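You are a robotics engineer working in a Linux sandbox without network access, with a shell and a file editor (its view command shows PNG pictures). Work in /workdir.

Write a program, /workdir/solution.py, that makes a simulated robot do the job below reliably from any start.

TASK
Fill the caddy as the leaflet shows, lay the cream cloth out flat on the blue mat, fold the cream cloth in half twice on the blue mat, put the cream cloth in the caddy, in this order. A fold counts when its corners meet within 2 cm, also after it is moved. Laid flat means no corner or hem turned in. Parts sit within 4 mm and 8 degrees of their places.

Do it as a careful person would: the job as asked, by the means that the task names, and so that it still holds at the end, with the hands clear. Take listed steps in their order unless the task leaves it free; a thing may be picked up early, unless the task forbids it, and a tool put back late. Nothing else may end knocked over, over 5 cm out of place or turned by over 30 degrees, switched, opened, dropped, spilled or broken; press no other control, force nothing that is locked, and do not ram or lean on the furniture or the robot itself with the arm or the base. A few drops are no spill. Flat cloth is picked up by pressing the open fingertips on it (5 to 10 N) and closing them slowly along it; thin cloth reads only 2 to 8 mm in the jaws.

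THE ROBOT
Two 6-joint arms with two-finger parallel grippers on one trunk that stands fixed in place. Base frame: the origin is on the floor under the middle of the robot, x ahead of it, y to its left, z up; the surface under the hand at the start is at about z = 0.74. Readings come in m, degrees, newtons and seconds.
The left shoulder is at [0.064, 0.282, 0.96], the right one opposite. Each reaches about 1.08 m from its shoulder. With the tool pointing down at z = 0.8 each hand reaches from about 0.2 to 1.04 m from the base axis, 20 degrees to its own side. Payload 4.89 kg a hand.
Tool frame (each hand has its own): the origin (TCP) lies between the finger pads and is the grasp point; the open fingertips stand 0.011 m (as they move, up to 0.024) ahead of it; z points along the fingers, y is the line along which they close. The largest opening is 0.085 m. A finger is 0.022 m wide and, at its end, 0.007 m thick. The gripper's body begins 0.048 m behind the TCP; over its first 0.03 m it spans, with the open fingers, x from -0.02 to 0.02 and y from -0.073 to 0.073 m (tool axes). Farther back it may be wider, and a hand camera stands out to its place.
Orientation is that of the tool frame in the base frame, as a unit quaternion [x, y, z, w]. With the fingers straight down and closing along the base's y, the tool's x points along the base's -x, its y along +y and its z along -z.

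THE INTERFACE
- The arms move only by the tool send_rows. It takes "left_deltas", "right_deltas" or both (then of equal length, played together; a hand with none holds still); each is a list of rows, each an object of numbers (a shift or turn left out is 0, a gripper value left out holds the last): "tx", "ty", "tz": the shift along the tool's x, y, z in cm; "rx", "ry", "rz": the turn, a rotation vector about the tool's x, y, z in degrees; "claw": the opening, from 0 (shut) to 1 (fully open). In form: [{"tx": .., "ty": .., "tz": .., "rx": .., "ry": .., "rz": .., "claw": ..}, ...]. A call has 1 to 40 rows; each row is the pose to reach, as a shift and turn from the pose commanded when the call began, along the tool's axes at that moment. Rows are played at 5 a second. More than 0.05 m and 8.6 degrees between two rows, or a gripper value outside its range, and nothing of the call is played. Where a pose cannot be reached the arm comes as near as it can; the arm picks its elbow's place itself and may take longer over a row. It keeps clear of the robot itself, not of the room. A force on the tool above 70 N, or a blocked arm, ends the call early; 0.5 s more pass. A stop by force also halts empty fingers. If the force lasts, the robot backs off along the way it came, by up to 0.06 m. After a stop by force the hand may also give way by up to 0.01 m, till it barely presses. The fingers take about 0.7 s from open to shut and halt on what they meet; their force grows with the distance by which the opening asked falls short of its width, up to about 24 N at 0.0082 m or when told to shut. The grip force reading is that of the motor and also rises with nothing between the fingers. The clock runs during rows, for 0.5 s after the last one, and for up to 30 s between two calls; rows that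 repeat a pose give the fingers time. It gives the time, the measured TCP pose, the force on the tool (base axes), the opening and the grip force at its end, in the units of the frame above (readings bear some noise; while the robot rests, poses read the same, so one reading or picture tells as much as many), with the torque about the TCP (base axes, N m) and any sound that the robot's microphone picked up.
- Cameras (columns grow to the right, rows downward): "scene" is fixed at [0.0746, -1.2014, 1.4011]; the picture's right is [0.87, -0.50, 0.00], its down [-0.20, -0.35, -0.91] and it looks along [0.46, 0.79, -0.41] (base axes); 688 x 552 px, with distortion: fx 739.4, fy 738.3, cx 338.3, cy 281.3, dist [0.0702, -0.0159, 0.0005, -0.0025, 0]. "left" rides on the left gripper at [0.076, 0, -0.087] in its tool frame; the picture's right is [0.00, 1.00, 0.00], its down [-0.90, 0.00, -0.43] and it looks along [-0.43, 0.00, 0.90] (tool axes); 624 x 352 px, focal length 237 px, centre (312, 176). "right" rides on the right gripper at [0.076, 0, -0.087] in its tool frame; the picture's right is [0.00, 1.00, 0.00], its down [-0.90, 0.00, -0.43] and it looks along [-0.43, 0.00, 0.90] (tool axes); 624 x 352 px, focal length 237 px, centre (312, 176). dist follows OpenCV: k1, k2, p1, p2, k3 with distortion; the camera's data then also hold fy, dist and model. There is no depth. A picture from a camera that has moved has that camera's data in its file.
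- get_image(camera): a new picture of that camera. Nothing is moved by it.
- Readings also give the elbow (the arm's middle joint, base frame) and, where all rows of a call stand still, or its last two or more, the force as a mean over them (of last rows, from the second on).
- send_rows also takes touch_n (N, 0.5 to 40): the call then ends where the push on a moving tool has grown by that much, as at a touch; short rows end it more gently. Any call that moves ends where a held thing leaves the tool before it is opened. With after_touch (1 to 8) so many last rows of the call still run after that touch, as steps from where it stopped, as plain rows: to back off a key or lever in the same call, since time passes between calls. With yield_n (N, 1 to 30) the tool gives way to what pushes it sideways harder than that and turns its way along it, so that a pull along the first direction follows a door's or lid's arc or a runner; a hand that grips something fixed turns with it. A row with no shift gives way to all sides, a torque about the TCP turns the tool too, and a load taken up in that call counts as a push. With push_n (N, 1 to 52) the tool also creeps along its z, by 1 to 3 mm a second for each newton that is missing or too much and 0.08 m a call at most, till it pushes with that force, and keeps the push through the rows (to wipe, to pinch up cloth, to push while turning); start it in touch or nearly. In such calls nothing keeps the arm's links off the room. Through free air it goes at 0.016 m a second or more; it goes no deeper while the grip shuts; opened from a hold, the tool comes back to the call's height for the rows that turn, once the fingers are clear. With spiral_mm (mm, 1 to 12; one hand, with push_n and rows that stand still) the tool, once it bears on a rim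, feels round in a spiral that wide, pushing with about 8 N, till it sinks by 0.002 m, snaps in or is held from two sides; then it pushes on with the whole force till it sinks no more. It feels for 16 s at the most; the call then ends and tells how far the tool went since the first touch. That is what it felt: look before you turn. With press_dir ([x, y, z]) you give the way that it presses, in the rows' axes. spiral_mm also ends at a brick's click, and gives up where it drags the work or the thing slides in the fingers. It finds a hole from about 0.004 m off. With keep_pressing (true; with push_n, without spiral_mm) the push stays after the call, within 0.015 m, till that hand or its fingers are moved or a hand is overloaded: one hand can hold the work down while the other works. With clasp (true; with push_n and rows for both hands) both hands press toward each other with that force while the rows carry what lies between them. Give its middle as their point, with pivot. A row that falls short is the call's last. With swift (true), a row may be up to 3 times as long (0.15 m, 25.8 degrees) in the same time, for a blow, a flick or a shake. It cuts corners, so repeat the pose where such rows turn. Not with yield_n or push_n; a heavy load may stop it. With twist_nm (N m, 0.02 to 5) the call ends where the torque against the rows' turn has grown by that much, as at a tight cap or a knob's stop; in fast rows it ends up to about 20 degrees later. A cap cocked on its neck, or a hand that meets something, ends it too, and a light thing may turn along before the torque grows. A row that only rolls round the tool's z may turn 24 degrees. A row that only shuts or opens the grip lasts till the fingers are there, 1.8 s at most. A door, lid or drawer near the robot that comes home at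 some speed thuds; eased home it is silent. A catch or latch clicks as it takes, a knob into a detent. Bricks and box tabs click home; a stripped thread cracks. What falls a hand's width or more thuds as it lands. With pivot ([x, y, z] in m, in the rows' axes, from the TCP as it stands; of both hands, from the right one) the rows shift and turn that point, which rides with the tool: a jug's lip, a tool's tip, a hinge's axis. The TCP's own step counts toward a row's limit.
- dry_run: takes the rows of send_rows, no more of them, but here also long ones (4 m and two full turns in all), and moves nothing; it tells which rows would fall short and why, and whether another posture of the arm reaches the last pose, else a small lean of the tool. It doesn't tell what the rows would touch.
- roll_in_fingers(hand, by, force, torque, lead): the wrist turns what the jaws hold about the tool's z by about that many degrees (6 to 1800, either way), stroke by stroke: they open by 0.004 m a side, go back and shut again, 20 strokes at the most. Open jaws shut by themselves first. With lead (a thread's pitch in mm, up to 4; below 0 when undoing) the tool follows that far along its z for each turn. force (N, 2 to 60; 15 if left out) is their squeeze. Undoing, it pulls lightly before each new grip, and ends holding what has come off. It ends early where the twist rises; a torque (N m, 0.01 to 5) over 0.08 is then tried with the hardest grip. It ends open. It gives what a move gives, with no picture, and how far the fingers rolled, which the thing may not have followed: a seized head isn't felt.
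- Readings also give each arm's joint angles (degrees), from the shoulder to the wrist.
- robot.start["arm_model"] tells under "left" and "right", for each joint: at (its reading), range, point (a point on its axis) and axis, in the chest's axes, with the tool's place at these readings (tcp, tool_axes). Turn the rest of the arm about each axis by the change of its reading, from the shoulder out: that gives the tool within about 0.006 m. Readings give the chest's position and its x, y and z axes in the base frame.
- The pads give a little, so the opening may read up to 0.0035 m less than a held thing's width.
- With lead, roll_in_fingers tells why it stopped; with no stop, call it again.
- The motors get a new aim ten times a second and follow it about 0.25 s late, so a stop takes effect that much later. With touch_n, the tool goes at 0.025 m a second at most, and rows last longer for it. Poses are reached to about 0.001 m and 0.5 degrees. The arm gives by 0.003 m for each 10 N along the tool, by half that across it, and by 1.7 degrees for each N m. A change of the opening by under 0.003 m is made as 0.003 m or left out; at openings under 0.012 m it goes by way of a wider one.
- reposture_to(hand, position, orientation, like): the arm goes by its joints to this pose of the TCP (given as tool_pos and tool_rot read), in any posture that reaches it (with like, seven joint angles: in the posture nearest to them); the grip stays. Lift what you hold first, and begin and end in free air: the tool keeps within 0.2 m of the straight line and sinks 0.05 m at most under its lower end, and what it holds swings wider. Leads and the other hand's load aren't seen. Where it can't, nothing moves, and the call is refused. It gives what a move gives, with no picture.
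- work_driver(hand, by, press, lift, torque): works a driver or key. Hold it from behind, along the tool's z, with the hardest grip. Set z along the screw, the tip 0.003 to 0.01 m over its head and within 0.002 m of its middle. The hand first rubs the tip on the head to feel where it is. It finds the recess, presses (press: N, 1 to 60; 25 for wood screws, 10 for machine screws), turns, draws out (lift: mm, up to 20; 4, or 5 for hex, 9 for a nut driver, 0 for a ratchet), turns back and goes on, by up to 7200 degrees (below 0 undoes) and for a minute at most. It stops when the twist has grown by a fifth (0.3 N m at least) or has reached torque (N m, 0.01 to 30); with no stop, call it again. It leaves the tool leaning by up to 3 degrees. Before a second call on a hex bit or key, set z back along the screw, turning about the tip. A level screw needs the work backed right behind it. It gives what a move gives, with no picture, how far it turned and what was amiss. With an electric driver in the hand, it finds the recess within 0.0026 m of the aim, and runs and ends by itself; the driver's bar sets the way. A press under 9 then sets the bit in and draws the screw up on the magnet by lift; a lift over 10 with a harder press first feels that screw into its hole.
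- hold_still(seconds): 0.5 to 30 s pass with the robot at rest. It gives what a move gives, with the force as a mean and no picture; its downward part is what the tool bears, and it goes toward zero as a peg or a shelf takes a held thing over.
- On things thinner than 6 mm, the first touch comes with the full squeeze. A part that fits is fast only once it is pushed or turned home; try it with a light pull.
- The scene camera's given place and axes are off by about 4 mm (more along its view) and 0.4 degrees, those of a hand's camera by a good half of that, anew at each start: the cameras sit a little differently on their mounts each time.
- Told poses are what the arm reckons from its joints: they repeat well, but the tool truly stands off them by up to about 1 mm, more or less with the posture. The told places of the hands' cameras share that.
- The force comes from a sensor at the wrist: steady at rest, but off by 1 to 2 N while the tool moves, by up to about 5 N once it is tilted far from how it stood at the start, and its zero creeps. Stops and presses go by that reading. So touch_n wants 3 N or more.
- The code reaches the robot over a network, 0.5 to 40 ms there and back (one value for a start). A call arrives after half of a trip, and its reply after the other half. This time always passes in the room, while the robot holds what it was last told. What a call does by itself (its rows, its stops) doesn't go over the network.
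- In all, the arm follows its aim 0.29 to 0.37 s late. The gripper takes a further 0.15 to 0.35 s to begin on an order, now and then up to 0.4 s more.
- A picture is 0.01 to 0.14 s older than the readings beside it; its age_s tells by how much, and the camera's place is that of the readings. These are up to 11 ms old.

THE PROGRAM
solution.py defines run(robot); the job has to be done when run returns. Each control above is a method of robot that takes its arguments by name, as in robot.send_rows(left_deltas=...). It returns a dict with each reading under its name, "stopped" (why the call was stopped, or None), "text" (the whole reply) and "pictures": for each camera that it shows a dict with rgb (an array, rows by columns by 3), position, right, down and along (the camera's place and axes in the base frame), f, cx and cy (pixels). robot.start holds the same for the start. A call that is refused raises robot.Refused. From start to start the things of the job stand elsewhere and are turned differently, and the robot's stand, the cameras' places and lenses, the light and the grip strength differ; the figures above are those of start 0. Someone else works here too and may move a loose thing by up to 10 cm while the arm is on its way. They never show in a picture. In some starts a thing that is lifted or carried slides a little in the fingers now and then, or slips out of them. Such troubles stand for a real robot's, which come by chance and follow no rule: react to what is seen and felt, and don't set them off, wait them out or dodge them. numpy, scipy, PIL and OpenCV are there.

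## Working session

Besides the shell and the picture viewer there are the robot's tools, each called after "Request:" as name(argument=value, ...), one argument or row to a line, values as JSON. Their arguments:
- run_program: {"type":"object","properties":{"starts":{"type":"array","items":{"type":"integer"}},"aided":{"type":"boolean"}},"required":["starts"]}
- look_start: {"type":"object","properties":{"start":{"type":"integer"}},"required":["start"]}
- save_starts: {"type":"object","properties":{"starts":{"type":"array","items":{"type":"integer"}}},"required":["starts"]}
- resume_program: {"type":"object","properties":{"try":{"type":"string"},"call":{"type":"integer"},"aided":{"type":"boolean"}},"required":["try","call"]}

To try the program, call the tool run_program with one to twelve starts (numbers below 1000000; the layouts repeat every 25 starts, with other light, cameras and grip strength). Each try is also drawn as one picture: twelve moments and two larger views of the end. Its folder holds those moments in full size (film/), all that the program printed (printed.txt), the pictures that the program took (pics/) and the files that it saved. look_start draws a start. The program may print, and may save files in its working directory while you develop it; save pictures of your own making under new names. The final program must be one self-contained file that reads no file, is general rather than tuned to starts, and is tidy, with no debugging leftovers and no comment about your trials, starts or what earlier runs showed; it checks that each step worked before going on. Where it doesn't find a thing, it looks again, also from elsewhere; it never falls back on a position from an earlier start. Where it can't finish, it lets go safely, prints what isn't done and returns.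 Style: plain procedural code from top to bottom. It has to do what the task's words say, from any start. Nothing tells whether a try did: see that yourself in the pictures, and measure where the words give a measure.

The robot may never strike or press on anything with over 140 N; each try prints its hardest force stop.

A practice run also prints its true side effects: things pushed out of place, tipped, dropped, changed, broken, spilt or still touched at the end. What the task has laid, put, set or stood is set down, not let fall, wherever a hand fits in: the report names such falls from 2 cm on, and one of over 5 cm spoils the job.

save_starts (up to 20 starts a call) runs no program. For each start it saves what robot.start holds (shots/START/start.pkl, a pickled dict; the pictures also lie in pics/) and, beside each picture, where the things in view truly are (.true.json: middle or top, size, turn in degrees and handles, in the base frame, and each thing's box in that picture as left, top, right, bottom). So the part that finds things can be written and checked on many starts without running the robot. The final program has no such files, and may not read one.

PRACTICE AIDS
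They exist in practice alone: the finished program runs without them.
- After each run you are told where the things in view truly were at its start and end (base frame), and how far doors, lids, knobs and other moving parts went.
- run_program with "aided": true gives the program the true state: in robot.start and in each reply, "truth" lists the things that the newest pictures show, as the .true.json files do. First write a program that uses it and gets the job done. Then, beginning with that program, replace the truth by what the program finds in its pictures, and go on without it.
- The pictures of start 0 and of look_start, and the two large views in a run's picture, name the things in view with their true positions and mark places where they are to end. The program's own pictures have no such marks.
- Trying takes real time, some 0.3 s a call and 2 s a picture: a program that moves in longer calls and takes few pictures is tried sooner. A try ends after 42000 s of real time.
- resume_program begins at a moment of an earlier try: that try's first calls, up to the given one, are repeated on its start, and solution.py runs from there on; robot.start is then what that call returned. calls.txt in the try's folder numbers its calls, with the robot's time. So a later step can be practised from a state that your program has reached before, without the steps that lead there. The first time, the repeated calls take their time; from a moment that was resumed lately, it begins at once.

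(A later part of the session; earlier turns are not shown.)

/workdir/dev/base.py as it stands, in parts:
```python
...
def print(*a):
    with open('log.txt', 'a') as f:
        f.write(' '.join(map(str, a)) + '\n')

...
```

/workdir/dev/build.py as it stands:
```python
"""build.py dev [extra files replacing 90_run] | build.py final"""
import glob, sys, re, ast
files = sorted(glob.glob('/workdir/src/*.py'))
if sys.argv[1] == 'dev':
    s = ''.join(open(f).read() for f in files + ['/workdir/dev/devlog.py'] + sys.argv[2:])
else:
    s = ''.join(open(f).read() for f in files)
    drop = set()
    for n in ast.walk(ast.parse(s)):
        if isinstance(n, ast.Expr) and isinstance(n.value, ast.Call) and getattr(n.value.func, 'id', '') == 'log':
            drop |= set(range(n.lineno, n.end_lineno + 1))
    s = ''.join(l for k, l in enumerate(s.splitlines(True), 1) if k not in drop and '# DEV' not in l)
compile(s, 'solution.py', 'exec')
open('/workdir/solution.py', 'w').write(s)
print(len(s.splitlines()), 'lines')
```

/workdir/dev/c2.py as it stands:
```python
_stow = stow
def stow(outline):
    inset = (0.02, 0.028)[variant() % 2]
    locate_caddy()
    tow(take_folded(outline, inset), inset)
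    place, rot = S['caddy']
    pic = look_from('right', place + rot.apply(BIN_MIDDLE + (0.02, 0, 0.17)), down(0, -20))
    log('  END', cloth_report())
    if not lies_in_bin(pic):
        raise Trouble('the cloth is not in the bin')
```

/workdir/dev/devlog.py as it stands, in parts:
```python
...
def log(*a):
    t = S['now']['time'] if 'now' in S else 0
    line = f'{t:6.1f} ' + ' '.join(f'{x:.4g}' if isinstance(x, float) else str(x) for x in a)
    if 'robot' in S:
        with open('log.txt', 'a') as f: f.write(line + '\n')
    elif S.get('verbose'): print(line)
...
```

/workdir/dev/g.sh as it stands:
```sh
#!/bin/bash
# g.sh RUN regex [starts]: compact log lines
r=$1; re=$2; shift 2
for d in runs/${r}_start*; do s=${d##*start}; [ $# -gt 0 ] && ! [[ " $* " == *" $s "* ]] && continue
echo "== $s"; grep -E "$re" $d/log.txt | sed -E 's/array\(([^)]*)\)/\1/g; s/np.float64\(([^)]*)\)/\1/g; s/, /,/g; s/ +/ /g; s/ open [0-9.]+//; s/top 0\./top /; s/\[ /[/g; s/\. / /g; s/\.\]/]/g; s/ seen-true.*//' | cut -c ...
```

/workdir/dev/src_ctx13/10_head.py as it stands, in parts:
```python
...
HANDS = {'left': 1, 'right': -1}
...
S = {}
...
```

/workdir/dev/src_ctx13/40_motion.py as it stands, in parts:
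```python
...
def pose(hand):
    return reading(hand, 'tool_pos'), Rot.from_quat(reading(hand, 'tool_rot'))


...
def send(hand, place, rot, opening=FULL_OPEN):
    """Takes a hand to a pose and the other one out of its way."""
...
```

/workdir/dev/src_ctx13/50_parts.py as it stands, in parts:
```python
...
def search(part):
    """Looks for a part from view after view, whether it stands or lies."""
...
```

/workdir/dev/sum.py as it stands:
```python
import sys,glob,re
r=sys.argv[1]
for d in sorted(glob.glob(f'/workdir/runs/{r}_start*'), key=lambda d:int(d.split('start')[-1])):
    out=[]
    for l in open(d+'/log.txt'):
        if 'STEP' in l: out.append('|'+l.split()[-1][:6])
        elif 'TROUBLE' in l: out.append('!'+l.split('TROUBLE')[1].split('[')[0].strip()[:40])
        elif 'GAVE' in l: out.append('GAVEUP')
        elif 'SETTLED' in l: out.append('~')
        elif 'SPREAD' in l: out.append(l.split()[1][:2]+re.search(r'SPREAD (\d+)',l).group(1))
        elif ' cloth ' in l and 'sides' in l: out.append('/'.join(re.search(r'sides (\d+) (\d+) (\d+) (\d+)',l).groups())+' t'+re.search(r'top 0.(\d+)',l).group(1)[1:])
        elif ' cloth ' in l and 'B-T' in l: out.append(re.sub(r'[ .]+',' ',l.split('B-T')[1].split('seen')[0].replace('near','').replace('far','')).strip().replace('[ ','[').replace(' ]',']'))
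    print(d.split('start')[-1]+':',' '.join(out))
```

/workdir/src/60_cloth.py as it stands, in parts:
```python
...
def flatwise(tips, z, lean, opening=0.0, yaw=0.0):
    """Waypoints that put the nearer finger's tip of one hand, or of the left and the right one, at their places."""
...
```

Request:
run_program(
  starts=[17,19,20,3,1,4,42,44,45,28,26,29],
  aided=true,
)

```text
start 17: the program ran to its end; ended at 202 s after 96 calls; force stops 0; side effects: none; picture: runs/076_start17/film.png
truly, at the start (base frame, m): blue starch bottle middle [0.802, 0.309, 0.803], turned -172.0 degrees; yellow stain stick middle [0.894, 0.201, 0.786], turned -50.0 degrees; round clothes brush middle [0.726, 0.41, 0.793], turned 76.0 degrees; green lint roll middle [0.984, 0.277, 0.79], turned -79.0 degrees; orange stopper middle [0.809, 0.492, 0.752], turned 43.0 degrees; cream cloth middle [0.567, 0.41, 0.739], its own corners [[0.444, 0.597, 0.721], [0.445, 0.26, 0.693], [0.688, 0.229, 0.745], [0.715, 0.568, 0.741]], 96% lying open; blue mat top [0.675, 0.045, 0.744], turned -90.0 degrees; caddy top [0.623, -0.325, 0.744], turned -90.0 degrees; caddy middle [0.66, -0.325, 0.772], turned -90.0 degrees
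truly, at the end (base frame, m): blue starch bottle middle [0.802, 0.309, 0.803], turned -172.0 degrees; yellow stain stick middle [0.894, 0.201, 0.786], turned -50.0 degrees; round clothes brush middle [0.726, 0.41, 0.793], turned 76.0 degrees; green lint roll middle [0.984, 0.277, 0.79], turned -79.0 degrees; orange stopper middle [0.809, 0.492, 0.752], turned 43.0 degrees; cream cloth middle [0.636, -0.31, 0.749], its own corners [[0.691, -0.404, 0.746], [0.692, -0.396, 0.748], [0.699, -0.393, 0.747], [0.678, -0.403, 0.746]], 27% lying open; blue mat top [0.675, 0.045, 0.744], turned -90.0 degrees; caddy top [0.623, -0.325, 0.744], turned -90.0 degrees; caddy middle [0.66, -0.325, 0.772], turned -90.0 degrees

start 19: the program ran to its end; ended at 215 s after 102 calls; force stops 0; side effects: none; picture: runs/076_start19/film.png
truly, at the start (base frame, m): blue starch bottle middle [0.736, 0.338, 0.803], turned -90.0 degrees; yellow stain stick middle [0.876, 0.411, 0.786], turned -161.0 degrees; round clothes brush middle [0.854, 0.477, 0.793], turned -178.0 degrees; green lint roll middle [0.921, 0.26, 0.79], turned 116.0 degrees; orange stopper middle [0.846, 0.32, 0.752], turned -107.0 degrees; cream cloth middle [0.581, 0.38, 0.74], its own corners [[0.441, 0.552, 0.717], [0.444, 0.213, 0.737], [0.723, 0.219, 0.741], [0.71, 0.551, 0.741]], 100% lying open; blue mat top [0.675, -0.005, 0.744], turned -90.0 degrees; caddy top [0.623, -0.375, 0.744], turned -90.0 degrees; caddy middle [0.66, -0.375, 0.772], turned -90.0 degrees
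truly, at the end (base frame, m): blue starch bottle middle [0.736, 0.338, 0.803], turned -90.0 degrees; yellow stain stick middle [0.876, 0.411, 0.786], turned -161.0 degrees; round clothes brush middle [0.854, 0.477, 0.793], turned -178.0 degrees; green lint roll middle [0.921, 0.26, 0.79], turned 116.0 degrees; orange stopper middle [0.846, 0.32, 0.752], turned -107.0 degrees; cream cloth middle [0.634, -0.36, 0.75], its own corners [[0.691, -0.454, 0.746], [0.69, -0.444, 0.748], [0.701, -0.438, 0.746], [0.686, -0.446, 0.746]], 26% lying open; blue mat top [0.675, -0.005, 0.744], turned -90.0 degrees; caddy top [0.623, -0.375, 0.744], turned -90.0 degrees; caddy middle [0.66, -0.375, 0.772], turned -90.0 degrees

start 20: the program ran to its end; ended at 202 s after 102 calls; force stops 0; side effects: none; picture: runs/076_start20/film.png
truly, at the start (base frame, m): blue starch bottle middle [0.93, 0.282, 0.803], turned 66.0 degrees; yellow stain stick middle [0.836, 0.348, 0.786], turned -12.0 degrees; round clothes brush middle [1.017, 0.3, 0.793], turned 179.0 degrees; green lint roll middle [0.861, 0.459, 0.79], turned 57.0 degrees; orange stopper middle [0.775, 0.333, 0.752], turned 77.0 degrees; cream cloth middle [0.623, 0.387, 0.74], its own corners [[0.493, 0.566, 0.716], [0.491, 0.226, 0.713], [0.757, 0.215, 0.745], [0.761, 0.555, 0.741]], 100% lying open; blue mat top [0.725, 0.045, 0.744], turned -90.0 degrees; caddy top [0.673, -0.325, 0.744], turned -90.0 degrees; caddy middle [0.71, -0.325, 0.772], turned -90.0 degrees
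truly, at the end (base frame, m): blue starch bottle middle [0.93, 0.282, 0.803], turned 66.0 degrees; round clothes brush middle [1.017, 0.3, 0.793], turned 179.0 degrees; orange stopper middle [0.775, 0.333, 0.752], turned 77.0 degrees; cream cloth middle [0.68, -0.314, 0.749], its own corners [[0.744, -0.402, 0.746], [0.742, -0.394, 0.748], [0.751, -0.388, 0.746], [0.74, -0.399, 0.746]], 27% lying open; blue mat top [0.725, 0.045, 0.744], turned -90.0 degrees; caddy top [0.673, -0.325, 0.744], turned -90.0 degrees; caddy middle [0.71, -0.325, 0.772], turned -90.0 degrees

start 3: the program ran to its end; ended at 234 s after 113 calls; force stops 0; side effects: none; picture: runs/076_start3/film.png
truly, at the start (base frame, m): blue starch bottle middle [0.954, 0.144, 0.803], turned -94.0 degrees; yellow stain stick middle [0.859, 0.247, 0.786], turned 133.0 degrees; round clothes brush middle [0.648, 0.442, 0.793], turned -176.0 degrees; green lint roll middle [0.838, 0.319, 0.79], turned -29.0 degrees; orange stopper middle [0.938, 0.276, 0.752], turned 30.0 degrees; cream cloth middle [0.638, 0.274, 0.752], its own corners [[0.55, 0.393, 0.743], [0.557, 0.166, 0.741], [0.689, 0.156, 0.741], [0.715, 0.388, 0.741]], 41% lying open; blue mat top [0.725, -0.055, 0.744], turned -90.0 degrees; caddy top [0.673, -0.425, 0.744], turned -90.0 degrees; caddy middle [0.71, -0.425, 0.772], turned -90.0 degrees
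truly, at the end (base frame, m): blue starch bottle middle [0.954, 0.144, 0.803], turned -94.0 degrees; yellow stain stick middle [0.859, 0.247, 0.786], turned 133.0 degrees; round clothes brush middle [0.648, 0.442, 0.793], turned -176.0 degrees; green lint roll middle [0.838, 0.319, 0.79], turned -29.0 degrees; orange stopper middle [0.938, 0.276, 0.752], turned 30.0 degrees; cream cloth middle [0.679, -0.413, 0.748], its own corners [[0.738, -0.504, 0.746], [0.738, -0.492, 0.748], [0.75, -0.483, 0.747], [0.744, -0.498, 0.746]], 27% lying open; blue mat top [0.725, -0.055, 0.744], turned -90.0 degrees; caddy top [0.673, -0.425, 0.744], turned -90.0 degrees; caddy middle [0.71, -0.425, 0.772], turned -90.0 degrees

start 1: the program ran to its end; ended at 214 s after 103 calls; force stops 0; side effects: none; picture: runs/076_start1/film.png
truly, at the start (base frame, m): blue starch bottle middle [0.764, 0.367, 0.803], turned 92.0 degrees; yellow stain stick middle [0.902, 0.242, 0.786], turned 147.0 degrees; round clothes brush middle [0.96, 0.225, 0.793], turned -110.0 degrees; green lint roll middle [0.907, 0.462, 0.79], turned 139.0 degrees; orange stopper middle [0.849, 0.361, 0.752], turned -87.0 degrees; cream cloth middle [0.571, 0.369, 0.739], its own corners [[0.441, 0.545, 0.711], [0.441, 0.204, 0.714], [0.708, 0.199, 0.746], [0.704, 0.54, 0.741]], 99% lying open; blue mat top [0.675, -0.005, 0.744], turned -90.0 degrees; caddy top [0.623, -0.375, 0.744], turned -90.0 degrees; caddy middle [0.66, -0.375, 0.772], turned -90.0 degrees
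truly, at the end (base frame, m): blue starch bottle middle [0.764, 0.367, 0.803], turned 92.0 degrees; yellow stain stick middle [0.902, 0.242, 0.786], turned 147.0 degrees; round clothes brush middle [0.96, 0.225, 0.793], turned -110.0 degrees; green lint roll middle [0.907, 0.462, 0.79], turned 139.0 degrees; orange stopper middle [0.849, 0.361, 0.752], turned -87.0 degrees; cream cloth middle [0.634, -0.365, 0.749], its own corners [[0.695, -0.457, 0.747], [0.691, -0.452, 0.748], [0.7, -0.445, 0.746], [0.689, -0.45, 0.746]], 26% lying open; blue mat top [0.675, -0.005, 0.744], turned -90.0 degrees; caddy top [0.623, -0.375, 0.744], turned -90.0 degrees; caddy middle [0.66, -0.375, 0.772], turned -90.0 degrees

start 4: the program ran to its end; ended at 210 s after 102 calls; force stops 0; side effects: none; picture: runs/076_start4/film.png
truly, at the start (base frame, m): blue starch bottle middle [0.716, 0.271, 0.803], turned 68.0 degrees; yellow stain stick middle [0.926, 0.381, 0.786], turned 6.0 degrees; round clothes brush middle [0.797, 0.227, 0.793], turned 91.0 degrees; green lint roll middle [0.858, 0.297, 0.79], turned -24.0 degrees; orange stopper middle [0.736, 0.377, 0.752], turned -155.0 degrees; cream cloth middle [0.567, 0.287, 0.739], its own corners [[0.445, 0.455, 0.701], [0.443, 0.12, 0.715], [0.709, 0.124, 0.745], [0.696, 0.456, 0.741]], 94% lying open; blue mat top [0.675, -0.055, 0.744], turned -90.0 degrees; caddy top [0.623, -0.425, 0.744], turned -90.0 degrees; caddy middle [0.66, -0.425, 0.772], turned -90.0 degrees
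truly, at the end (base frame, m): blue starch bottle middle [0.716, 0.271, 0.803], turned 68.0 degrees; yellow stain stick middle [0.926, 0.381, 0.786], turned 6.0 degrees; round clothes brush middle [0.797, 0.227, 0.793], turned 91.0 degrees; green lint roll middle [0.858, 0.297, 0.79], turned -24.0 degrees; orange stopper middle [0.736, 0.377, 0.752], turned -155.0 degrees; cream cloth middle [0.633, -0.413, 0.749], its own corners [[0.695, -0.502, 0.747], [0.692, -0.498, 0.748], [0.698, -0.496, 0.746], [0.693, -0.494, 0.747]], 26% lying open; blue mat top [0.675, -0.055, 0.744], turned -90.0 degrees; caddy top [0.623, -0.425, 0.744], turned -90.0 degrees; caddy middle [0.66, -0.425, 0.772], turned -90.0 degrees

start 42: the program ran to its end; ended at 215 s after 102 calls; force stops 0; side effects: none; picture: runs/076_start42/film.png
truly, at the start (base frame, m): blue starch bottle middle [0.802, 0.309, 0.803], turned -172.0 degrees; yellow stain stick middle [0.894, 0.201, 0.786], turned -50.0 degrees; round clothes brush middle [0.726, 0.41, 0.793], turned 76.0 degrees; green lint roll middle [0.984, 0.277, 0.79], turned -79.0 degrees; orange stopper middle [0.809, 0.492, 0.752], turned 43.0 degrees; cream cloth middle [0.567, 0.41, 0.739], its own corners [[0.444, 0.597, 0.721], [0.445, 0.26, 0.693], [0.688, 0.229, 0.745], [0.715, 0.568, 0.741]], 96% lying open; blue mat top [0.675, 0.045, 0.744], turned -90.0 degrees; caddy top [0.623, -0.325, 0.744], turned -90.0 degrees; caddy middle [0.66, -0.325, 0.772], turned -90.0 degrees
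truly, at the end (base frame, m): blue starch bottle middle [0.802, 0.309, 0.803], turned -172.0 degrees; yellow stain stick middle [0.894, 0.201, 0.786], turned -50.0 degrees; round clothes brush middle [0.726, 0.41, 0.793], turned 76.0 degrees; green lint roll middle [0.984, 0.277, 0.79], turned -79.0 degrees; orange stopper middle [0.809, 0.492, 0.752], turned 43.0 degrees; cream cloth middle [0.632, -0.313, 0.749], its own corners [[0.698, -0.401, 0.747], [0.696, -0.391, 0.748], [0.698, -0.392, 0.746], [0.695, -0.394, 0.746]], 26% lying open; blue mat top [0.675, 0.045, 0.744], turned -90.0 degrees; caddy top [0.623, -0.325, 0.744], turned -90.0 degrees; caddy middle [0.66, -0.325, 0.772], turned -90.0 degrees

start 44: the program ran to its end; ended at 206 s after 101 calls; force stops 0; side effects: none; picture: runs/076_start44/film.png
truly, at the start (base frame, m): blue starch bottle middle [0.736, 0.338, 0.803], turned -90.0 degrees; yellow stain stick middle [0.876, 0.411, 0.786], turned -161.0 degrees; round clothes brush middle [0.854, 0.477, 0.793], turned -178.0 degrees; green lint roll middle [0.921, 0.26, 0.79], turned 116.0 degrees; orange stopper middle [0.846, 0.32, 0.752], turned -107.0 degrees; cream cloth middle [0.581, 0.38, 0.74], its own corners [[0.441, 0.552, 0.717], [0.444, 0.213, 0.737], [0.723, 0.219, 0.741], [0.71, 0.551, 0.741]], 100% lying open; blue mat top [0.675, -0.005, 0.744], turned -90.0 degrees; caddy top [0.623, -0.375, 0.744], turned -90.0 degrees; caddy middle [0.66, -0.375, 0.772], turned -90.0 degrees
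truly, at the end (base frame, m): blue starch bottle middle [0.736, 0.338, 0.803], turned -90.0 degrees; yellow stain stick middle [0.876, 0.411, 0.786], turned -161.0 degrees; round clothes brush middle [0.854, 0.477, 0.793], turned -178.0 degrees; green lint roll middle [0.921, 0.26, 0.79], turned 116.0 degrees; orange stopper middle [0.846, 0.32, 0.752], turned -107.0 degrees; cream cloth middle [0.629, -0.364, 0.751], its own corners [[0.69, -0.458, 0.746], [0.689, -0.448, 0.748], [0.699, -0.436, 0.749], [0.691, -0.445, 0.747]], 26% lying open; blue mat top [0.675, -0.005, 0.744], turned -90.0 degrees; caddy top [0.623, -0.375, 0.744], turned -90.0 degrees; caddy middle [0.66, -0.375, 0.772], turned -90.0 degrees

start 45: the program ran to its end; ended at 189 s after 95 calls; force stops 0; side effects: none; picture: runs/076_start45/film.png
truly, at the start (base frame, m): blue starch bottle middle [0.93, 0.282, 0.803], turned 66.0 degrees; yellow stain stick middle [0.836, 0.348, 0.786], turned -12.0 degrees; round clothes brush middle [1.017, 0.3, 0.793], turned 179.0 degrees; green lint roll middle [0.861, 0.459, 0.79], turned 57.0 degrees; orange stopper middle [0.775, 0.333, 0.752], turned 77.0 degrees; cream cloth middle [0.623, 0.387, 0.74], its own corners [[0.493, 0.566, 0.716], [0.491, 0.226, 0.713], [0.757, 0.215, 0.745], [0.761, 0.555, 0.741]], 100% lying open; blue mat top [0.725, 0.045, 0.744], turned -90.0 degrees; caddy top [0.673, -0.325, 0.744], turned -90.0 degrees
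truly, at the end (base frame, m): blue starch bottle middle [0.93, 0.282, 0.803], turned 66.0 degrees; yellow stain stick middle [0.836, 0.348, 0.786], turned -12.0 degrees; round clothes brush middle [1.017, 0.3, 0.793], turned 179.0 degrees; green lint roll middle [0.861, 0.459, 0.79], turned 57.0 degrees; orange stopper middle [0.775, 0.333, 0.752], turned 77.0 degrees; cream cloth middle [0.681, -0.309, 0.75], its own corners [[0.752, -0.393, 0.746], [0.749, -0.386, 0.748], [0.752, -0.383, 0.746], [0.74, -0.395, 0.746]], 26% lying open; blue mat top [0.725, 0.045, 0.744], turned -90.0 degrees; caddy top [0.673, -0.325, 0.744], turned -90.0 degrees; caddy middle [0.71, -0.325, 0.772], turned -90.0 degrees

start 28: the program ran to its end; ended at 258 s after 133 calls; force stops 0; side effects: none; picture: runs/076_start28/film.png
truly, at the start (base frame, m): blue starch bottle middle [0.954, 0.144, 0.803], turned -94.0 degrees; yellow stain stick middle [0.859, 0.247, 0.786], turned 133.0 degrees; round clothes brush middle [0.648, 0.442, 0.793], turned -176.0 degrees; green lint roll middle [0.838, 0.319, 0.79], turned -29.0 degrees; orange stopper middle [0.938, 0.276, 0.752], turned 30.0 degrees; cream cloth middle [0.638, 0.274, 0.752], its own corners [[0.55, 0.393, 0.743], [0.557, 0.166, 0.741], [0.689, 0.156, 0.741], [0.715, 0.388, 0.741]], 41% lying open; blue mat top [0.725, -0.055, 0.744], turned -90.0 degrees; caddy top [0.673, -0.425, 0.744], turned -90.0 degrees
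truly, at the end (base frame, m): blue starch bottle middle [0.954, 0.144, 0.803], turned -94.0 degrees; yellow stain stick middle [0.859, 0.247, 0.786], turned 133.0 degrees; round clothes brush middle [0.648, 0.442, 0.793], turned -176.0 degrees; orange stopper middle [0.938, 0.276, 0.752], turned 30.0 degrees; cream cloth middle [0.681, -0.413, 0.749], its own corners [[0.747, -0.499, 0.746], [0.744, -0.492, 0.748], [0.746, -0.493, 0.746], [0.74, -0.5, 0.746]], 27% lying open; blue mat top [0.725, -0.055, 0.744], turned -90.0 degrees; caddy top [0.673, -0.425, 0.744], turned -90.0 degrees; caddy middle [0.71, -0.425, 0.772], turned -90.0 degrees

start 26: the program ran to its end; ended at 219 s after 107 calls; force stops 0; side effects: none; picture: runs/076_start26/film.png
truly, at the start (base frame, m): blue starch bottle middle [0.764, 0.367, 0.803], turned 92.0 degrees; yellow stain stick middle [0.902, 0.242, 0.786], turned 147.0 degrees; round clothes brush middle [0.96, 0.225, 0.793], turned -110.0 degrees; green lint roll middle [0.907, 0.462, 0.79], turned 139.0 degrees; orange stopper middle [0.849, 0.361, 0.752], turned -87.0 degrees; cream cloth middle [0.571, 0.369, 0.739], its own corners [[0.441, 0.545, 0.711], [0.441, 0.204, 0.714], [0.708, 0.199, 0.746], [0.704, 0.54, 0.741]], 99% lying open; blue mat top [0.675, -0.005, 0.744], turned -90.0 degrees; caddy top [0.623, -0.375, 0.744], turned -90.0 degrees; caddy middle [0.66, -0.375, 0.772], turned -90.0 degrees
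truly, at the end (base frame, m): blue starch bottle middle [0.764, 0.367, 0.803], turned 92.0 degrees; yellow stain stick middle [0.902, 0.242, 0.786], turned 147.0 degrees; round clothes brush middle [0.96, 0.225, 0.793], turned -110.0 degrees; green lint roll middle [0.907, 0.462, 0.79], turned 139.0 degrees; orange stopper middle [0.849, 0.361, 0.752], turned -87.0 degrees; cream cloth middle [0.635, -0.338, 0.758], its own corners [[0.688, -0.446, 0.747], [0.685, -0.451, 0.762], [0.661, -0.216, 0.742], [0.701, -0.429, 0.746]], 30% lying open; blue mat top [0.675, -0.005, 0.744], turned -90.0 degrees; caddy top [0.623, -0.375, 0.744], turned -90.0 degrees; caddy middle [0.66, -0.375, 0.772], turned -90.0 degrees

start 29: the program ran to its end; ended at 203 s after 101 calls; force stops 0; side effects: none; picture: runs/076_start29/film.png
truly, at the start (base frame, m): blue starch bottle middle [0.716, 0.271, 0.803], turned 68.0 degrees; yellow stain stick middle [0.926, 0.381, 0.786], turned 6.0 degrees; round clothes brush middle [0.797, 0.227, 0.793], turned 91.0 degrees; green lint roll middle [0.858, 0.297, 0.79], turned -24.0 degrees; orange stopper middle [0.736, 0.377, 0.752], turned -155.0 degrees; cream cloth middle [0.567, 0.287, 0.739], its own corners [[0.445, 0.455, 0.701], [0.443, 0.12, 0.715], [0.709, 0.124, 0.745], [0.696, 0.456, 0.741]], 94% lying open; blue mat top [0.675, -0.055, 0.744], turned -90.0 degrees; caddy top [0.623, -0.425, 0.744], turned -90.0 degrees; caddy middle [0.66, -0.425, 0.772], turned -90.0 degrees
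truly, at the end (base frame, m): blue starch bottle middle [0.716, 0.271, 0.803], turned 68.0 degrees; yellow stain stick middle [0.926, 0.381, 0.786], turned 6.0 degrees; round clothes brush middle [0.797, 0.227, 0.793], turned 91.0 degrees; green lint roll middle [0.858, 0.297, 0.79], turned -24.0 degrees; orange stopper middle [0.736, 0.377, 0.752], turned -155.0 degrees; cream cloth middle [0.632, -0.413, 0.752], its own corners [[0.693, -0.503, 0.747], [0.694, -0.494, 0.749], [0.699, -0.494, 0.746], [0.693, -0.496, 0.747]], 24% lying open; blue mat top [0.675, -0.055, 0.744], turned -90.0 degrees; caddy top [0.623, -0.425, 0.744], turned -90.0 degrees; caddy middle [0.66, -0.425, 0.772], turned -90.0 degrees
```

```bash
cd /workdir; python3 dev/sum.py 076; W=150 dev/g.sh 076 'scooped at|scooped true.*B-T|laid 0|END|cloth 0.02' 17 19 20 3 44 26 | grep -v 'B-T near .* far' 
```

```text
1: 269/341/265/341 t47 |lay_fl 238/334/239/342 t74 280/339/281/342 t49 |first_ [-7 -3 -8] [-8 1] |second en82 pl27 cl11 |stow pu10 ov10 pu9 ov9 sc15 tu15 la16 EN13
3: |lay_fl 271/325/228/303 t67 202/331/234/336 t69 272/333/278/335 t54 |first_ [-2 -4 -9] [2 2] |second en81 pl30 cl13 |stow pu11 ov11 pu11 ov11 ~ sc21 tu20 la21 EN24
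4: 268/332/254/335 t53 |lay_fl 238/332/237/338 t74 279/336/280/340 t49 |first_ [-5 -2 -10] [-8 1] |second en86 pl26 cl7 |stow pu6 ov6 pu7 ov7 sc10 tu11 la12 EN8
17: 250/340/273/338 t46 |lay_fl 234/335/237/342 t8 278/339/280/341 t49 |first_ [-5 -3 -7] [-5 6] |second en83 pl29 cl16 |stow pu16 ov16 sc21 tu22 la22 EN23
19: 279/332/270/340 t48 |lay_fl 239/333/238/340 t75 280/338/281/341 t48 |first_ [-7 -3 -8] [-9 0] |second en82 pl28 cl12 |stow pu13 ov13 pu13 ov13 sc18 tu19 la18 EN19
20: 268/340/269/340 t45 |lay_fl 236/335/239/341 t75 277/338/281/342 t49 |first_ [-6 -3 -8] [-7 1] |second en81 pl30 cl16 |stow pu14 ov14 pu12 ov12 sc16 tu16 la16 EN16
26: 269/341/265/341 t47 |lay_fl 240/334/240/341 t74 280/334/281/341 t58 |first_ [-14 -3 -9] [-14 -10] |second en88 pl28 cl13 |stow pu21 ov18 pu35 ov35 pu33 ov33 sc41 tu62
28: |lay_fl 223/324/256/302 t71 211/317/239/336 t79 274/336/275/329 t54 |lay_fl 238/333/237/337 t73 276/336/278/339 t51 |first_ [-2 -3 -10] [-4 1] |second ~ en82 pl27 cl12 |stow pu11 ov11 sc12 tu11 la12 EN9
29: 268/332/254/335 t53 |lay_fl 238/332/235/338 t72 279/337/280/340 t49 |first_ [-7 -3 -8] [-9 1] |second en85 pl26 cl6 |stow pu6 ov6 pu6 ov6 sc8 tu10 la11 EN11
42: 250/340/273/338 t46 |lay_fl 228/335/241/341 t74 279/338/281/341 t49 |first_ [-6 -3 -8] [-7 0] |second en82 pl26 cl15 |stow pu11 ov12 pu12 ov12 sc9 tu9 la11 EN10
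44: 279/332/270/340 t48 |lay_fl 238/333/238/340 t74 280/337/280/341 t48 |first_ [-6 -2 -8] [-8 2] |second en83 pl26 cl10 |stow pu10 ov10 pu10 ov10 sc23 tu24 la25 EN24
45: 268/340/269/340 t45 |lay_fl 236/335/240/341 t74 279/339/280/341 t49 |first_ [-5 -2 -10] [-7 1] |second en81 pl31 cl17 |stow pu15 ov15 sc16 tu18 la18 EN17
== 17
 154.1 cloth 0.02435 at [-173,-118,2] [[5,0,2],[-1,-5,-1],[-5,10,0],[2,-4,0]] top 783 SPREAD 16
 186.1 scooped at [-221,-96,26] [[0,-2,1],[4,-7,-6],[-3,11,2],[-2,-4,3]] top 782 SPREAD 21
 195.2 laid 0.0028 at [17,-428,34] [[1,1,1],[8,4,-6],[-11,-2,3],[4,-2,3]] top 783 SPREAD 22
 201.6 END at [15,-444,3] [[2,3,1],[9,6,0],[-12,-4,-1],[1,-5,-1]] top 783 SPREAD 23
== 19
 151.7 cloth 0.02357 at [-176,-65,5] [[2,2,6],[1,-5,-3],[-2,7,-3],[-2,-3,-1]] top 781 SPREAD 12
 199.3 scooped at [-220,-54,25] [[-1,3,3],[6,-8,-7],[1,6,-1],[-5,-1,6]] top 781 SPREAD 18
 209.1 laid 0.0033 at [18,-426,32] [[-4,-1,2],[9,5,-8],[-6,-1,-2],[0,-4,6]] top 782 SPREAD 18
 215.5 END at [17,-440,3] [[-2,2,1],[9,8,-1],[-6,-1,-1],[-1,-9,-1]] top 781 SPREAD 19
== 20
 140.5 cloth 0.02426 at [-168,-129,5] [[4,2,6],[0,-4,-4],[-8,6,-4],[2,-4,0]] top 776 SPREAD 16
 187.5 scooped at [-217,-134,23] [[-1,2,2],[7,-5,-8],[-2,5,1],[-3,-1,4]] top 771 SPREAD 16
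 195.9 laid 0.0037 at [23,-425,29] [[-4,0,3],[6,5,-8],[-5,-2,2],[1,-2,5]] top 778 SPREAD 16
 202.1 END at [19,-441,3] [[-2,2,1],[7,8,-1],[-4,-3,-1],[0,-6,-1]] top 771 SPREAD 16
== 26
 140.4 cloth 0.02321 at [-181,-58,1] [[-3,5,3],[0,-1,0],[5,-5,1],[-3,-1,-2]] top 763 SPREAD 13
 203.0 scooped at [-216,-60,14] [[-10,8,20],[1,-7,-17],[6,-5,-5],[4,3,2]] top 778 SPREAD 41
 212.8 laid 0.0029 true [[13,-432,37],[-14,-211,-2],[28,-417,11],[19,-421,18]] top 789 sides 226 211 12 23
 219.3 END true [[10,-446,18],[-14,-211,-2],[26,-424,2],[13,-441,3]] top 787 sides 237 217 21 16
== 3
 169.3 cloth 0.02405 at [-176,-31,4] [[3,4,6],[2,-3,-3],[-4,-2,-3],[1,-1,-1]] top 774 SPREAD 13
 217.8 scooped at [-216,-30,21] [[-2,5,4],[8,-5,-9],[-2,-1,1],[-5,2,6]] top 773 SPREAD 21
 227.9 laid 0.0032 at [21,-425,26] [[-7,-1,3],[5,6,-11],[2,-1,1],[-1,-4,6]] top 776 SPREAD 21
 234.1 END at [18,-439,3] [[-5,2,1],[7,11,0],[1,-4,-1],[-5,-10,-1]] top 764 SPREAD 24
== 44
 143.5 cloth 0.02295 at [-177,-60,5] [[2,3,5],[-1,-4,-3],[-2,4,-3],[1,-3,0]] top 777 SPREAD 10
 189.7 scooped at [-220,-52,24] [[-3,4,5],[7,-6,-10],[3,2,-2],[-7,1,8]] top 776 SPREAD 23
 199.4 laid 0.0036 at [20,-428,28] [[-5,-2,6],[7,5,-12],[-1,2,-2],[-1,-5,10]] top 782 SPREAD 25
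 206.0 END at [17,-442,3] [[-3,-1,1],[7,11,2],[-1,2,0],[-2,-11,-1]] top 777 SPREAD 24
```

```bash
cd /workdir && W=190 dev/g.sh 076 'sides \[|in bin|SPREAD|size' 26; grep -h 'in bin' runs/07[56]*/log.txt | awk '{printf "%s/%s ", $4,$5}'; echo; for s in 3 28; do grep -E 'sides \[' runs/076_start$s/log.txt | awk '$NF>0.9'; done
python3 - <<'EOF'
import glob,re,numpy as np
for d in sorted(glob.glob('/workdir/runs/07[56]_start*')):
    L=[l for l in open(d+'/log.txt') if 'SPREAD' in l]
    ov=[l for l in L if 'overhang' in l]; sc=[l for l in L if 'scooped' in l]
    if not sc: continue
    def P(l):
        m=re.search(r'at (\[.*?\]) (\[\[.*?\]\])',l); return np.array(eval(m.group(1)))+np.array(eval(m.group(2)))
    a,b=P(ov[-1]),P(sc[-1])
    u=np.array([-.67,0,.74])
    print(d[-11:], 'meas',ov[-1].split()[2][:5],'over',-215-a[:,0],'z',a[:,2],'| along',np.round((b-b.mean(0))@u).astype(int),'depth',np.round((b-(-207,0,5))@u).astype(int), 'normal',np.round((b-(-207,0,5))@(.74,0,.67)).astype(int))
EOF
```

```text
== 26
 30.8 size [249.9999 346.9999] 0.958
 30.8 sides [339 242.0331 342.0234 238.0021] 0.8668
 77.7 size [283.696 352.581] 0.9335
 77.7 sides [342.5004 280.5539 336.0015 281.2561] 0.9739
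 110.0 size [171.4862 271.3914] 0.9437
 110.0 sides [171 269.3594 140.5222 266.1522] 0.4581
 131.1 end [-0.1808 -0.057 ] at [-154,-68,34] [[25,-8,31],[-28,11,-33],[-21,8,-32],[22,-12,35]] top 814 SPREAD 88
 133.6 placed at [-171,-57,11] [[11,4,7],[-11,0,-10],[-4,-3,-10],[6,-1,11]] top 766 SPREAD 28
 140.4 cloth 0.02321 at [-181,-58,1] [[-3,5,3],[0,-1,0],[5,-5,1],[-3,-1,-2]] top 763 SPREAD 13
 140.4 size [143.2003 174.4849] 0.9289
 140.4 sides [166.003 129.1378 165.7583 137.4018] 0.2421
 153.1 pushed 0.0425 [-0.3 -1 -0.1] at [-196,-54,2] [[-7,7,3],[5,-3,-1],[9,-6,0],[-6,1,-4]] top 782 SPREAD 21
 159.3 overhang -0.014 at [-195,-54,1] [[-6,6,2],[4,-3,0],[8,-6,1],[-6,1,-3]] top 777 SPREAD 18
 168.5 pushed 0.072 [0 -0.5 0.3] at [-206,-63,-3] [[-13,7,-1],[12,-3,1],[17,-6,4],[-16,3,-3]] top 783 SPREAD 35
 174.7 overhang 0.008 at [-206,-63,-2] [[-12,6,-1],[12,-3,0],[17,-6,3],[-16,3,-3]] top 777 SPREAD 35
 184.1 pushed 0.0795 [-0.6 -0.7 0.5] at [-221,-63,-12] [[-11,7,-5],[8,-4,9],[12,-6,9],[-8,4,-15]] top 779 SPREAD 33
 190.2 overhang 0.02 at [-221,-63,-12] [[-11,6,-5],[8,-4,9],[12,-6,9],[-8,4,-15]] top 777 SPREAD 33
 203.0 scooped at [-216,-60,14] [[-10,8,20],[1,-7,-17],[6,-5,-5],[4,3,2]] top 778 SPREAD 41
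 207.0 turned [-0.0824 0.2626 0.0152] at [-80,-128,23] [[3,-2,22],[-37,-10,-22],[20,6,-4],[13,7,3]] top 789 SPREAD 62
 219.3 in bin 0.4656 0.0375
0.4644/0 0.4833/0 0.4644/0 0.4678/0 0.4744/0 0.4511/0 0.4767/0 0.47/0 0.4756/0 0.4633/0 0.4744/0 0.47/0 0.47/0 0.4978/0 0.4656/0.0375 0.4878/0 0.4389/0 0.49/0 0.4644/0 0.4733/0 0.4622/0 0.4767/0 
  94.8   sides [332.0241 274.0894 332.1822 281.0872] 0.9585
 100.0   sides [327.5645 274.1168 333.5843 275.0073] 0.9452
 144.6   sides [335.5004 278.045  333.0015 279.6006] 0.9693
/075_start1 meas 0.017 over [ 7  8 13 12] z [ 3 -3 -3  1] | along [ 1 -5  0  4] depth [22 16 22 26] normal [ 5 -2  1  4]
075_start17 meas 0.018 over [12 10 19 15] z [ 1 -4 -4 -4] | along [ 1 -7  2  4] depth [19 12 20 22] normal [ 8 -7  5  7]
075_start18 meas 0.017 over [10 11 11 15] z [-1 -6 -5 -5] | along [ 1 -3 -3  4] depth [21 17 17 24] normal [8 1 3 5]
075_start19 meas 0.017 over [10  8 11 15] z [ 5 -3 -3 -3] | along [ 2 -8 -4 10] depth [26 16 20 33] normal [ 6 -1  2  5]
075_start20 meas 0.022 over [ 8 12 21 12] z [ 2 -5 -5 -2] | along [-2 -6  6  1] depth [21 17 29 24] normal [ 7 -9  4  4]
075_start22 meas 0.018 over [16 15 15 18] z [ -3 -10  -8  -9] | along [ 1 -1 -2  3] depth [22 20 19 24] normal [ 7 -2  3  5]
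075_start27 meas 0.019 over [20  8  9 17] z [ -4  -3  -2 -14] | along [ 12 -12 -12  13] depth [31  7  8 33] normal [ 4 -7 -1  1]
/075_start4 meas 0.019 over [18 15 14 20] z [ 0 -6 -5 -3] | along [ 3 -5 -4  6] depth [26 18 18 28] normal [ 4 -2  2  3]
075_start45 meas 0.017 over [15  8 11 18] z [ 6 -3 -2 -1] | along [  6 -12  -4  11] depth [27  9 17 32] normal [ 7 -7  2  3]
/075_start9 meas 0.018 over [16 14 14 17] z [-3 -8 -6 -6] | along [ 2 -3 -3  4] depth [25 20 20 26] normal [ 7 -5  2  2]
/076_start1 meas 0.018 over [15 14 17 18] z [ 0 -6 -6 -4] | along [ 4 -9 -2  6] depth [31 18 25 33] normal [5 3 4 4]
076_start17 meas 0.017 over [10 15 18 14] z [-2 -5 -3 -3] | along [ 1 -7  3  3] depth [26 18 28 28] normal [4 3 3 4]
076_start19 meas 0.017 over [15 12 17 20] z [ 1 -3 -4 -3] | along [ 3 -9 -1  8] depth [26 14 22 31] normal [5 4 4 4]
076_start20 meas 0.016 over [ 6  5 13  8] z [ 5 -4 -4 -2] | along [  3 -10   2   5] depth [22  9 22 25] normal [5 4 4 5]
076_start26 meas 0.02 over [17 -2 -6 14] z [-17  -3  -3 -27] | along [ 22 -13  -8  -1] depth [34 -1  5 11] normal [  5 -11   0   4]
076_start28 meas 0.017 over [ 8 12 17 13] z [-2 -6 -5 -5] | along [-1 -4  4  2] depth [19 16 23 22] normal [5 1 2 4]
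076_start29 meas 0.017 over [10 12 11 15] z [-2 -5 -4 -4] | along [ 1 -3 -3  5] depth [22 19 19 26] normal [7 3 5 5]
/076_start3 meas 0.016 over [10  5 13 16] z [-1 -4 -3 -2] | along [  4 -13   2   7] depth [22  6 20 26] normal [5 4 3 4]
/076_start4 meas 0.018 over [16 14 13 18] z [-3 -6 -4 -4] | along [ 4 -4 -4  4] depth [27 19 19 26] normal [4 3 3 4]
076_start42 meas 0.016 over [ 6 14 14 14] z [ 3 -6 -5 -5] | along [-2 -3 -1  6] depth [19 18 19 27] normal [6 3 4 4]
076_start44 meas 0.015 over [14 10 12 16] z [ 3 -2 -2 -1] | along [  6 -12  -4  10] depth [28 11 19 33] normal [4 2 4 3]
076_start45 meas 0.016 over [ 3  6 14  6] z [-1 -4 -3 -3] | along [ 1 -7  4  3] depth [15  7 19 17] normal [8 0 3 8]
```

```bash
cd /workdir && python3 dev/t51.py 3 1 '076_start26:2,3' '076_start1:2,3' '076_start3:3,4' 2>&1 | tail -3; sed -n 1,40p dev/t51.py
```

```text
# t51.py cols scale run/start k0 k1 ...: top-down mosaics of see_cloth pairs
exec(open('/workdir/dev/lib.py').read())
ims=[]; sc=float(sys.argv[2])
for arg in sys.argv[3:]:
    d,sel=arg.split(':')
    fs=sorted(glob.glob(f'/workdir/runs/{d}/d*see_cloth.pkl'))
    for k in map(int,sel.split(',')):
        if 2*k+1>=len(fs): continue
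        ps=[undump(f)[1] for f in fs[2*k:2*k+2]]
        c=S['mat'][:2]+((0,0.3) if k==0 else (0,0))
        pts=at(c,MAT_Z)+grid(np.arange(0.2,-0.24,-0.001/sc),np.arange(0.22,-0.22,-0.001/sc),[0.001])[:,:,0]
        im=[sample(p['rgb'],project(p,pts)) for p in ps]
        dist=[np.linalg.norm(pts-p['position'],axis=-1)+(sample(p['clear'],project(p,pts))<.99) for p in ps]
        im=np.where((dist[0]<dist[1])[...,None],im[0],im[1])
        top=np.percentile(im,97); im=np.clip(im/top,0,1.1)**2*225
        ims.append(np.uint8(np.clip(im[...,::-1],0,255)).copy()); cv2.putText(ims[-1],f'{d[:3]} {d[9:]} #{k}',(5,15),0,.5,(0,255,0))
tile(ims,int(sys.argv[1]))
```

View /workdir/view/a.png

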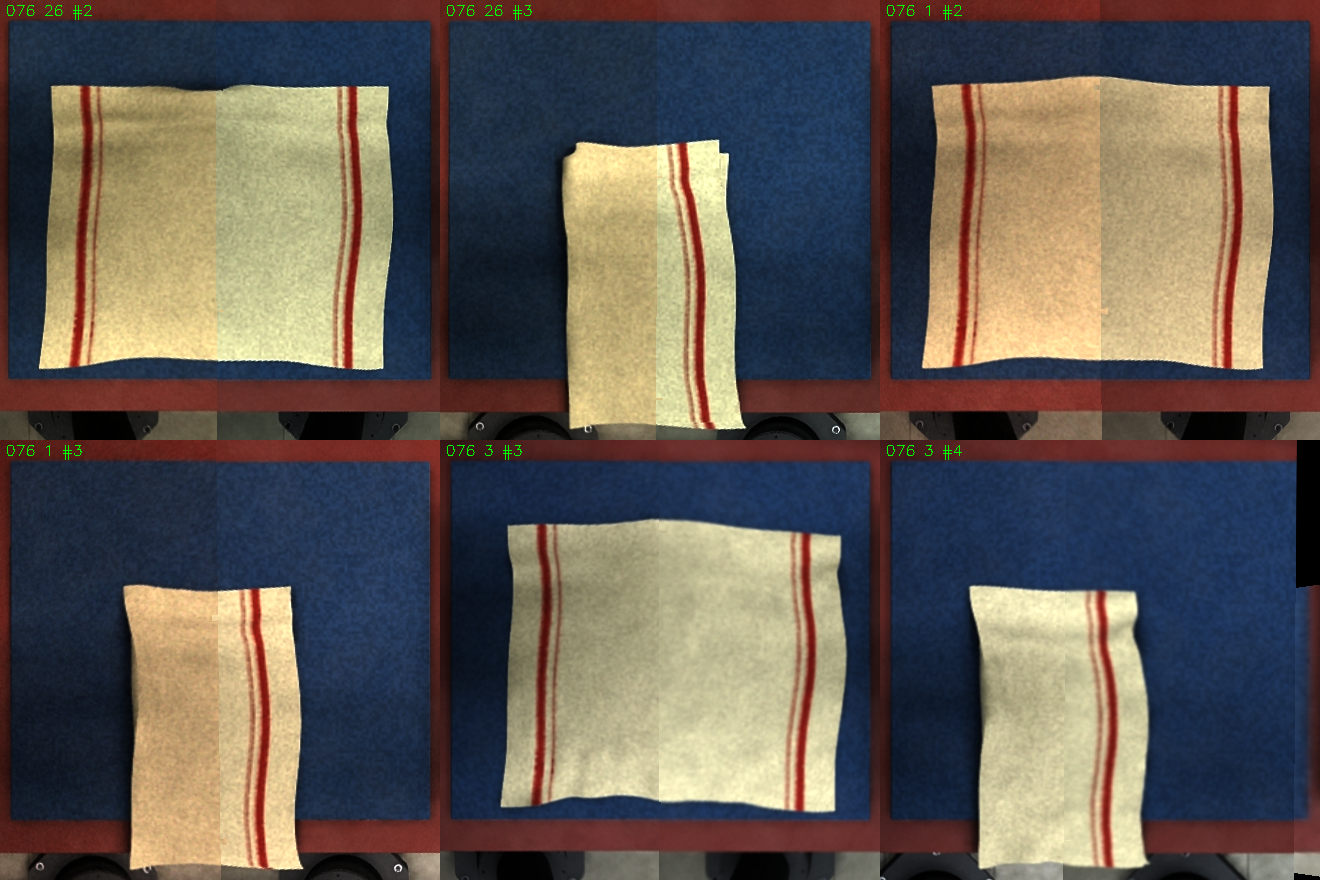

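```bash
cd /workdir
cat > dev/q1.py <<'EOF'
def run(robot):
    S.clear(); S.update(robot=robot, now=robot.start, mount={hand: np.zeros(6) for hand in HANDS}, parts={}, filled=0)
    S['mat'] = np.array([t for t in robot.start['truth'] if t['name'] == 'blue mat'][0]['top'])
    S['edge'] = S['mat'][0] - 0.215
    y = min(-0.1 - 0.6 * max(S['mat'][0] - 0.7, 0), S['mat'][1]) + 0.06
    send('right', *flatwise({'right': (S['edge'] - 0.05, y)}, 0.84, 20, 0.07)['right'])
    tcp, axes = pose('right')
    for yaw in (0, 15, 30, 45):
        out = []
        for lean in (50, 55, 60, 65, 70, 75):
            rows = []
            for x, z, l in ((-0.05, 0.80, (lean + 20) / 2), (-0.03, 0.76, lean), (-0.03, 0.72, lean), (0.008, 0.749, lean)):
                place, rot, _ = flatwise({'right': (S['edge'] + x, y)}, z, l, 0.06, yaw)['right']
                numbers = *axes.inv().apply(place - tcp) * 100, *(axes.inv() * rot).as_rotvec(degrees=True)
                rows.append(dict(zip(('tx', 'ty', 'tz', 'rx', 'ry', 'rz'), map(float, numbers))))
            text = robot.dry_run(right_deltas=rows)['text']
            log(yaw, lean, text.replace('\n', ' ')[:330])
EOF
python3 dev/build.py dev dev/q1.py
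```

```text
1626 lines
```

Request:
run_program(
  starts=[22,24,17],
  aided=true,
)

```text
start 22: the program ran to its end; ended at 4 s after 25 calls; force stops 0; side effects: none; picture: runs/077_start22/film.png
truly, at the start (base frame, m): blue starch bottle middle [0.719, 0.116, 0.803], turned -119.0 degrees; yellow stain stick middle [0.725, 0.19, 0.786], turned -103.0 degrees; round clothes brush middle [0.732, 0.266, 0.793], turned 7.0 degrees; green lint roll middle [0.911, 0.003, 0.79], turned 108.0 degrees; orange stopper middle [0.818, 0.143, 0.752], turned -146.0 degrees; cream cloth middle [0.53, 0.192, 0.74], its own corners [[0.394, 0.366, 0.717], [0.391, 0.026, 0.73], [0.669, 0.022, 0.745], [0.664, 0.364, 0.741]], 100% lying open; blue mat top [0.625, -0.155, 0.744], turned -90.0 degrees; caddy top [0.573, -0.525, 0.744], turned -90.0 degrees; caddy middle [0.61, -0.525, 0.772], turned -90.0 degrees
truly, at the end (base frame, m): blue starch bottle middle [0.719, 0.116, 0.803], turned -119.0 degrees; yellow stain stick middle [0.725, 0.19, 0.786], turned -103.0 degrees; round clothes brush middle [0.732, 0.266, 0.793], turned 7.0 degrees; green lint roll middle [0.911, 0.003, 0.79], turned 108.0 degrees; orange stopper middle [0.818, 0.143, 0.752], turned -146.0 degrees; cream cloth middle [0.53, 0.192, 0.74], its own corners [[0.394, 0.366, 0.717], [0.391, 0.026, 0.73], [0.669, 0.022, 0.745], [0.664, 0.364, 0.741]], 100% lying open; blue mat top [0.625, -0.155, 0.744], turned -90.0 degrees; caddy top [0.573, -0.525, 0.744], turned -90.0 degrees

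start 24: the program ran to its end; ended at 5 s after 25 calls; force stops 0; side effects: none; picture: runs/077_start24/film.png
truly, at the start (base frame, m): blue starch bottle middle [0.932, 0.24, 0.803], turned 47.0 degrees; yellow stain stick middle [0.76, 0.444, 0.786], turned -107.0 degrees; round clothes brush middle [0.804, 0.33, 0.793], turned 12.0 degrees; green lint roll middle [0.706, 0.348, 0.79], turned 78.0 degrees; orange stopper middle [0.713, 0.207, 0.752], turned 122.0 degrees; cream cloth middle [0.515, 0.294, 0.738], its own corners [[0.396, 0.469, 0.701], [0.395, 0.129, 0.704], [0.651, 0.123, 0.745], [0.648, 0.465, 0.741]], 95% lying open; blue mat top [0.625, -0.055, 0.744], turned -90.0 degrees; caddy top [0.573, -0.425, 0.744], turned -90.0 degrees; caddy middle [0.61, -0.425, 0.772], turned -90.0 degrees; leaflet middle [0.95, -0.187, 0.873], turned -85.0 degrees
truly, at the end (base frame, m): blue starch bottle middle [0.932, 0.24, 0.803], turned 47.0 degrees; yellow stain stick middle [0.76, 0.444, 0.786], turned -107.0 degrees; round clothes brush middle [0.804, 0.33, 0.793], turned 12.0 degrees; green lint roll middle [0.706, 0.348, 0.79], turned 78.0 degrees; orange stopper middle [0.713, 0.207, 0.752], turned 122.0 degrees; cream cloth middle [0.515, 0.294, 0.738], its own corners [[0.396, 0.469, 0.701], [0.395, 0.129, 0.704], [0.651, 0.123, 0.745], [0.648, 0.465, 0.741]], 95% lying open; blue mat top [0.625, -0.055, 0.744], turned -90.0 degrees; caddy top [0.573, -0.425, 0.744], turned -90.0 degrees

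start 17: the program ran to its end; ended at 5 s after 25 calls; force stops 0; side effects: none; picture: runs/077_start17/film.png
truly, at the start (base frame, m): blue starch bottle middle [0.802, 0.309, 0.803], turned -172.0 degrees; yellow stain stick middle [0.894, 0.201, 0.786], turned -50.0 degrees; round clothes brush middle [0.726, 0.41, 0.793], turned 76.0 degrees; green lint roll middle [0.984, 0.277, 0.79], turned -79.0 degrees; orange stopper middle [0.809, 0.492, 0.752], turned 43.0 degrees; cream cloth middle [0.567, 0.41, 0.739], its own corners [[0.444, 0.597, 0.721], [0.445, 0.26, 0.693], [0.688, 0.229, 0.745], [0.715, 0.568, 0.741]], 96% lying open; blue mat top [0.675, 0.045, 0.744], turned -90.0 degrees; caddy top [0.623, -0.325, 0.744], turned -90.0 degrees; caddy middle [0.66, -0.325, 0.772], turned -90.0 degrees
truly, at the end (base frame, m): blue starch bottle middle [0.802, 0.309, 0.803], turned -172.0 degrees; yellow stain stick middle [0.894, 0.201, 0.786], turned -50.0 degrees; round clothes brush middle [0.726, 0.41, 0.793], turned 76.0 degrees; green lint roll middle [0.984, 0.277, 0.79], turned -79.0 degrees; orange stopper middle [0.809, 0.492, 0.752], turned 43.0 degrees; cream cloth middle [0.567, 0.41, 0.739], its own corners [[0.444, 0.597, 0.721], [0.445, 0.26, 0.693], [0.688, 0.229, 0.745], [0.715, 0.568, 0.741]], 96% lying open; blue mat top [0.675, 0.045, 0.744], turned -90.0 degrees; caddy top [0.623, -0.325, 0.744], turned -90.0 degrees; caddy middle [0.66, -0.325, 0.772], turned -90.0 degrees
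```

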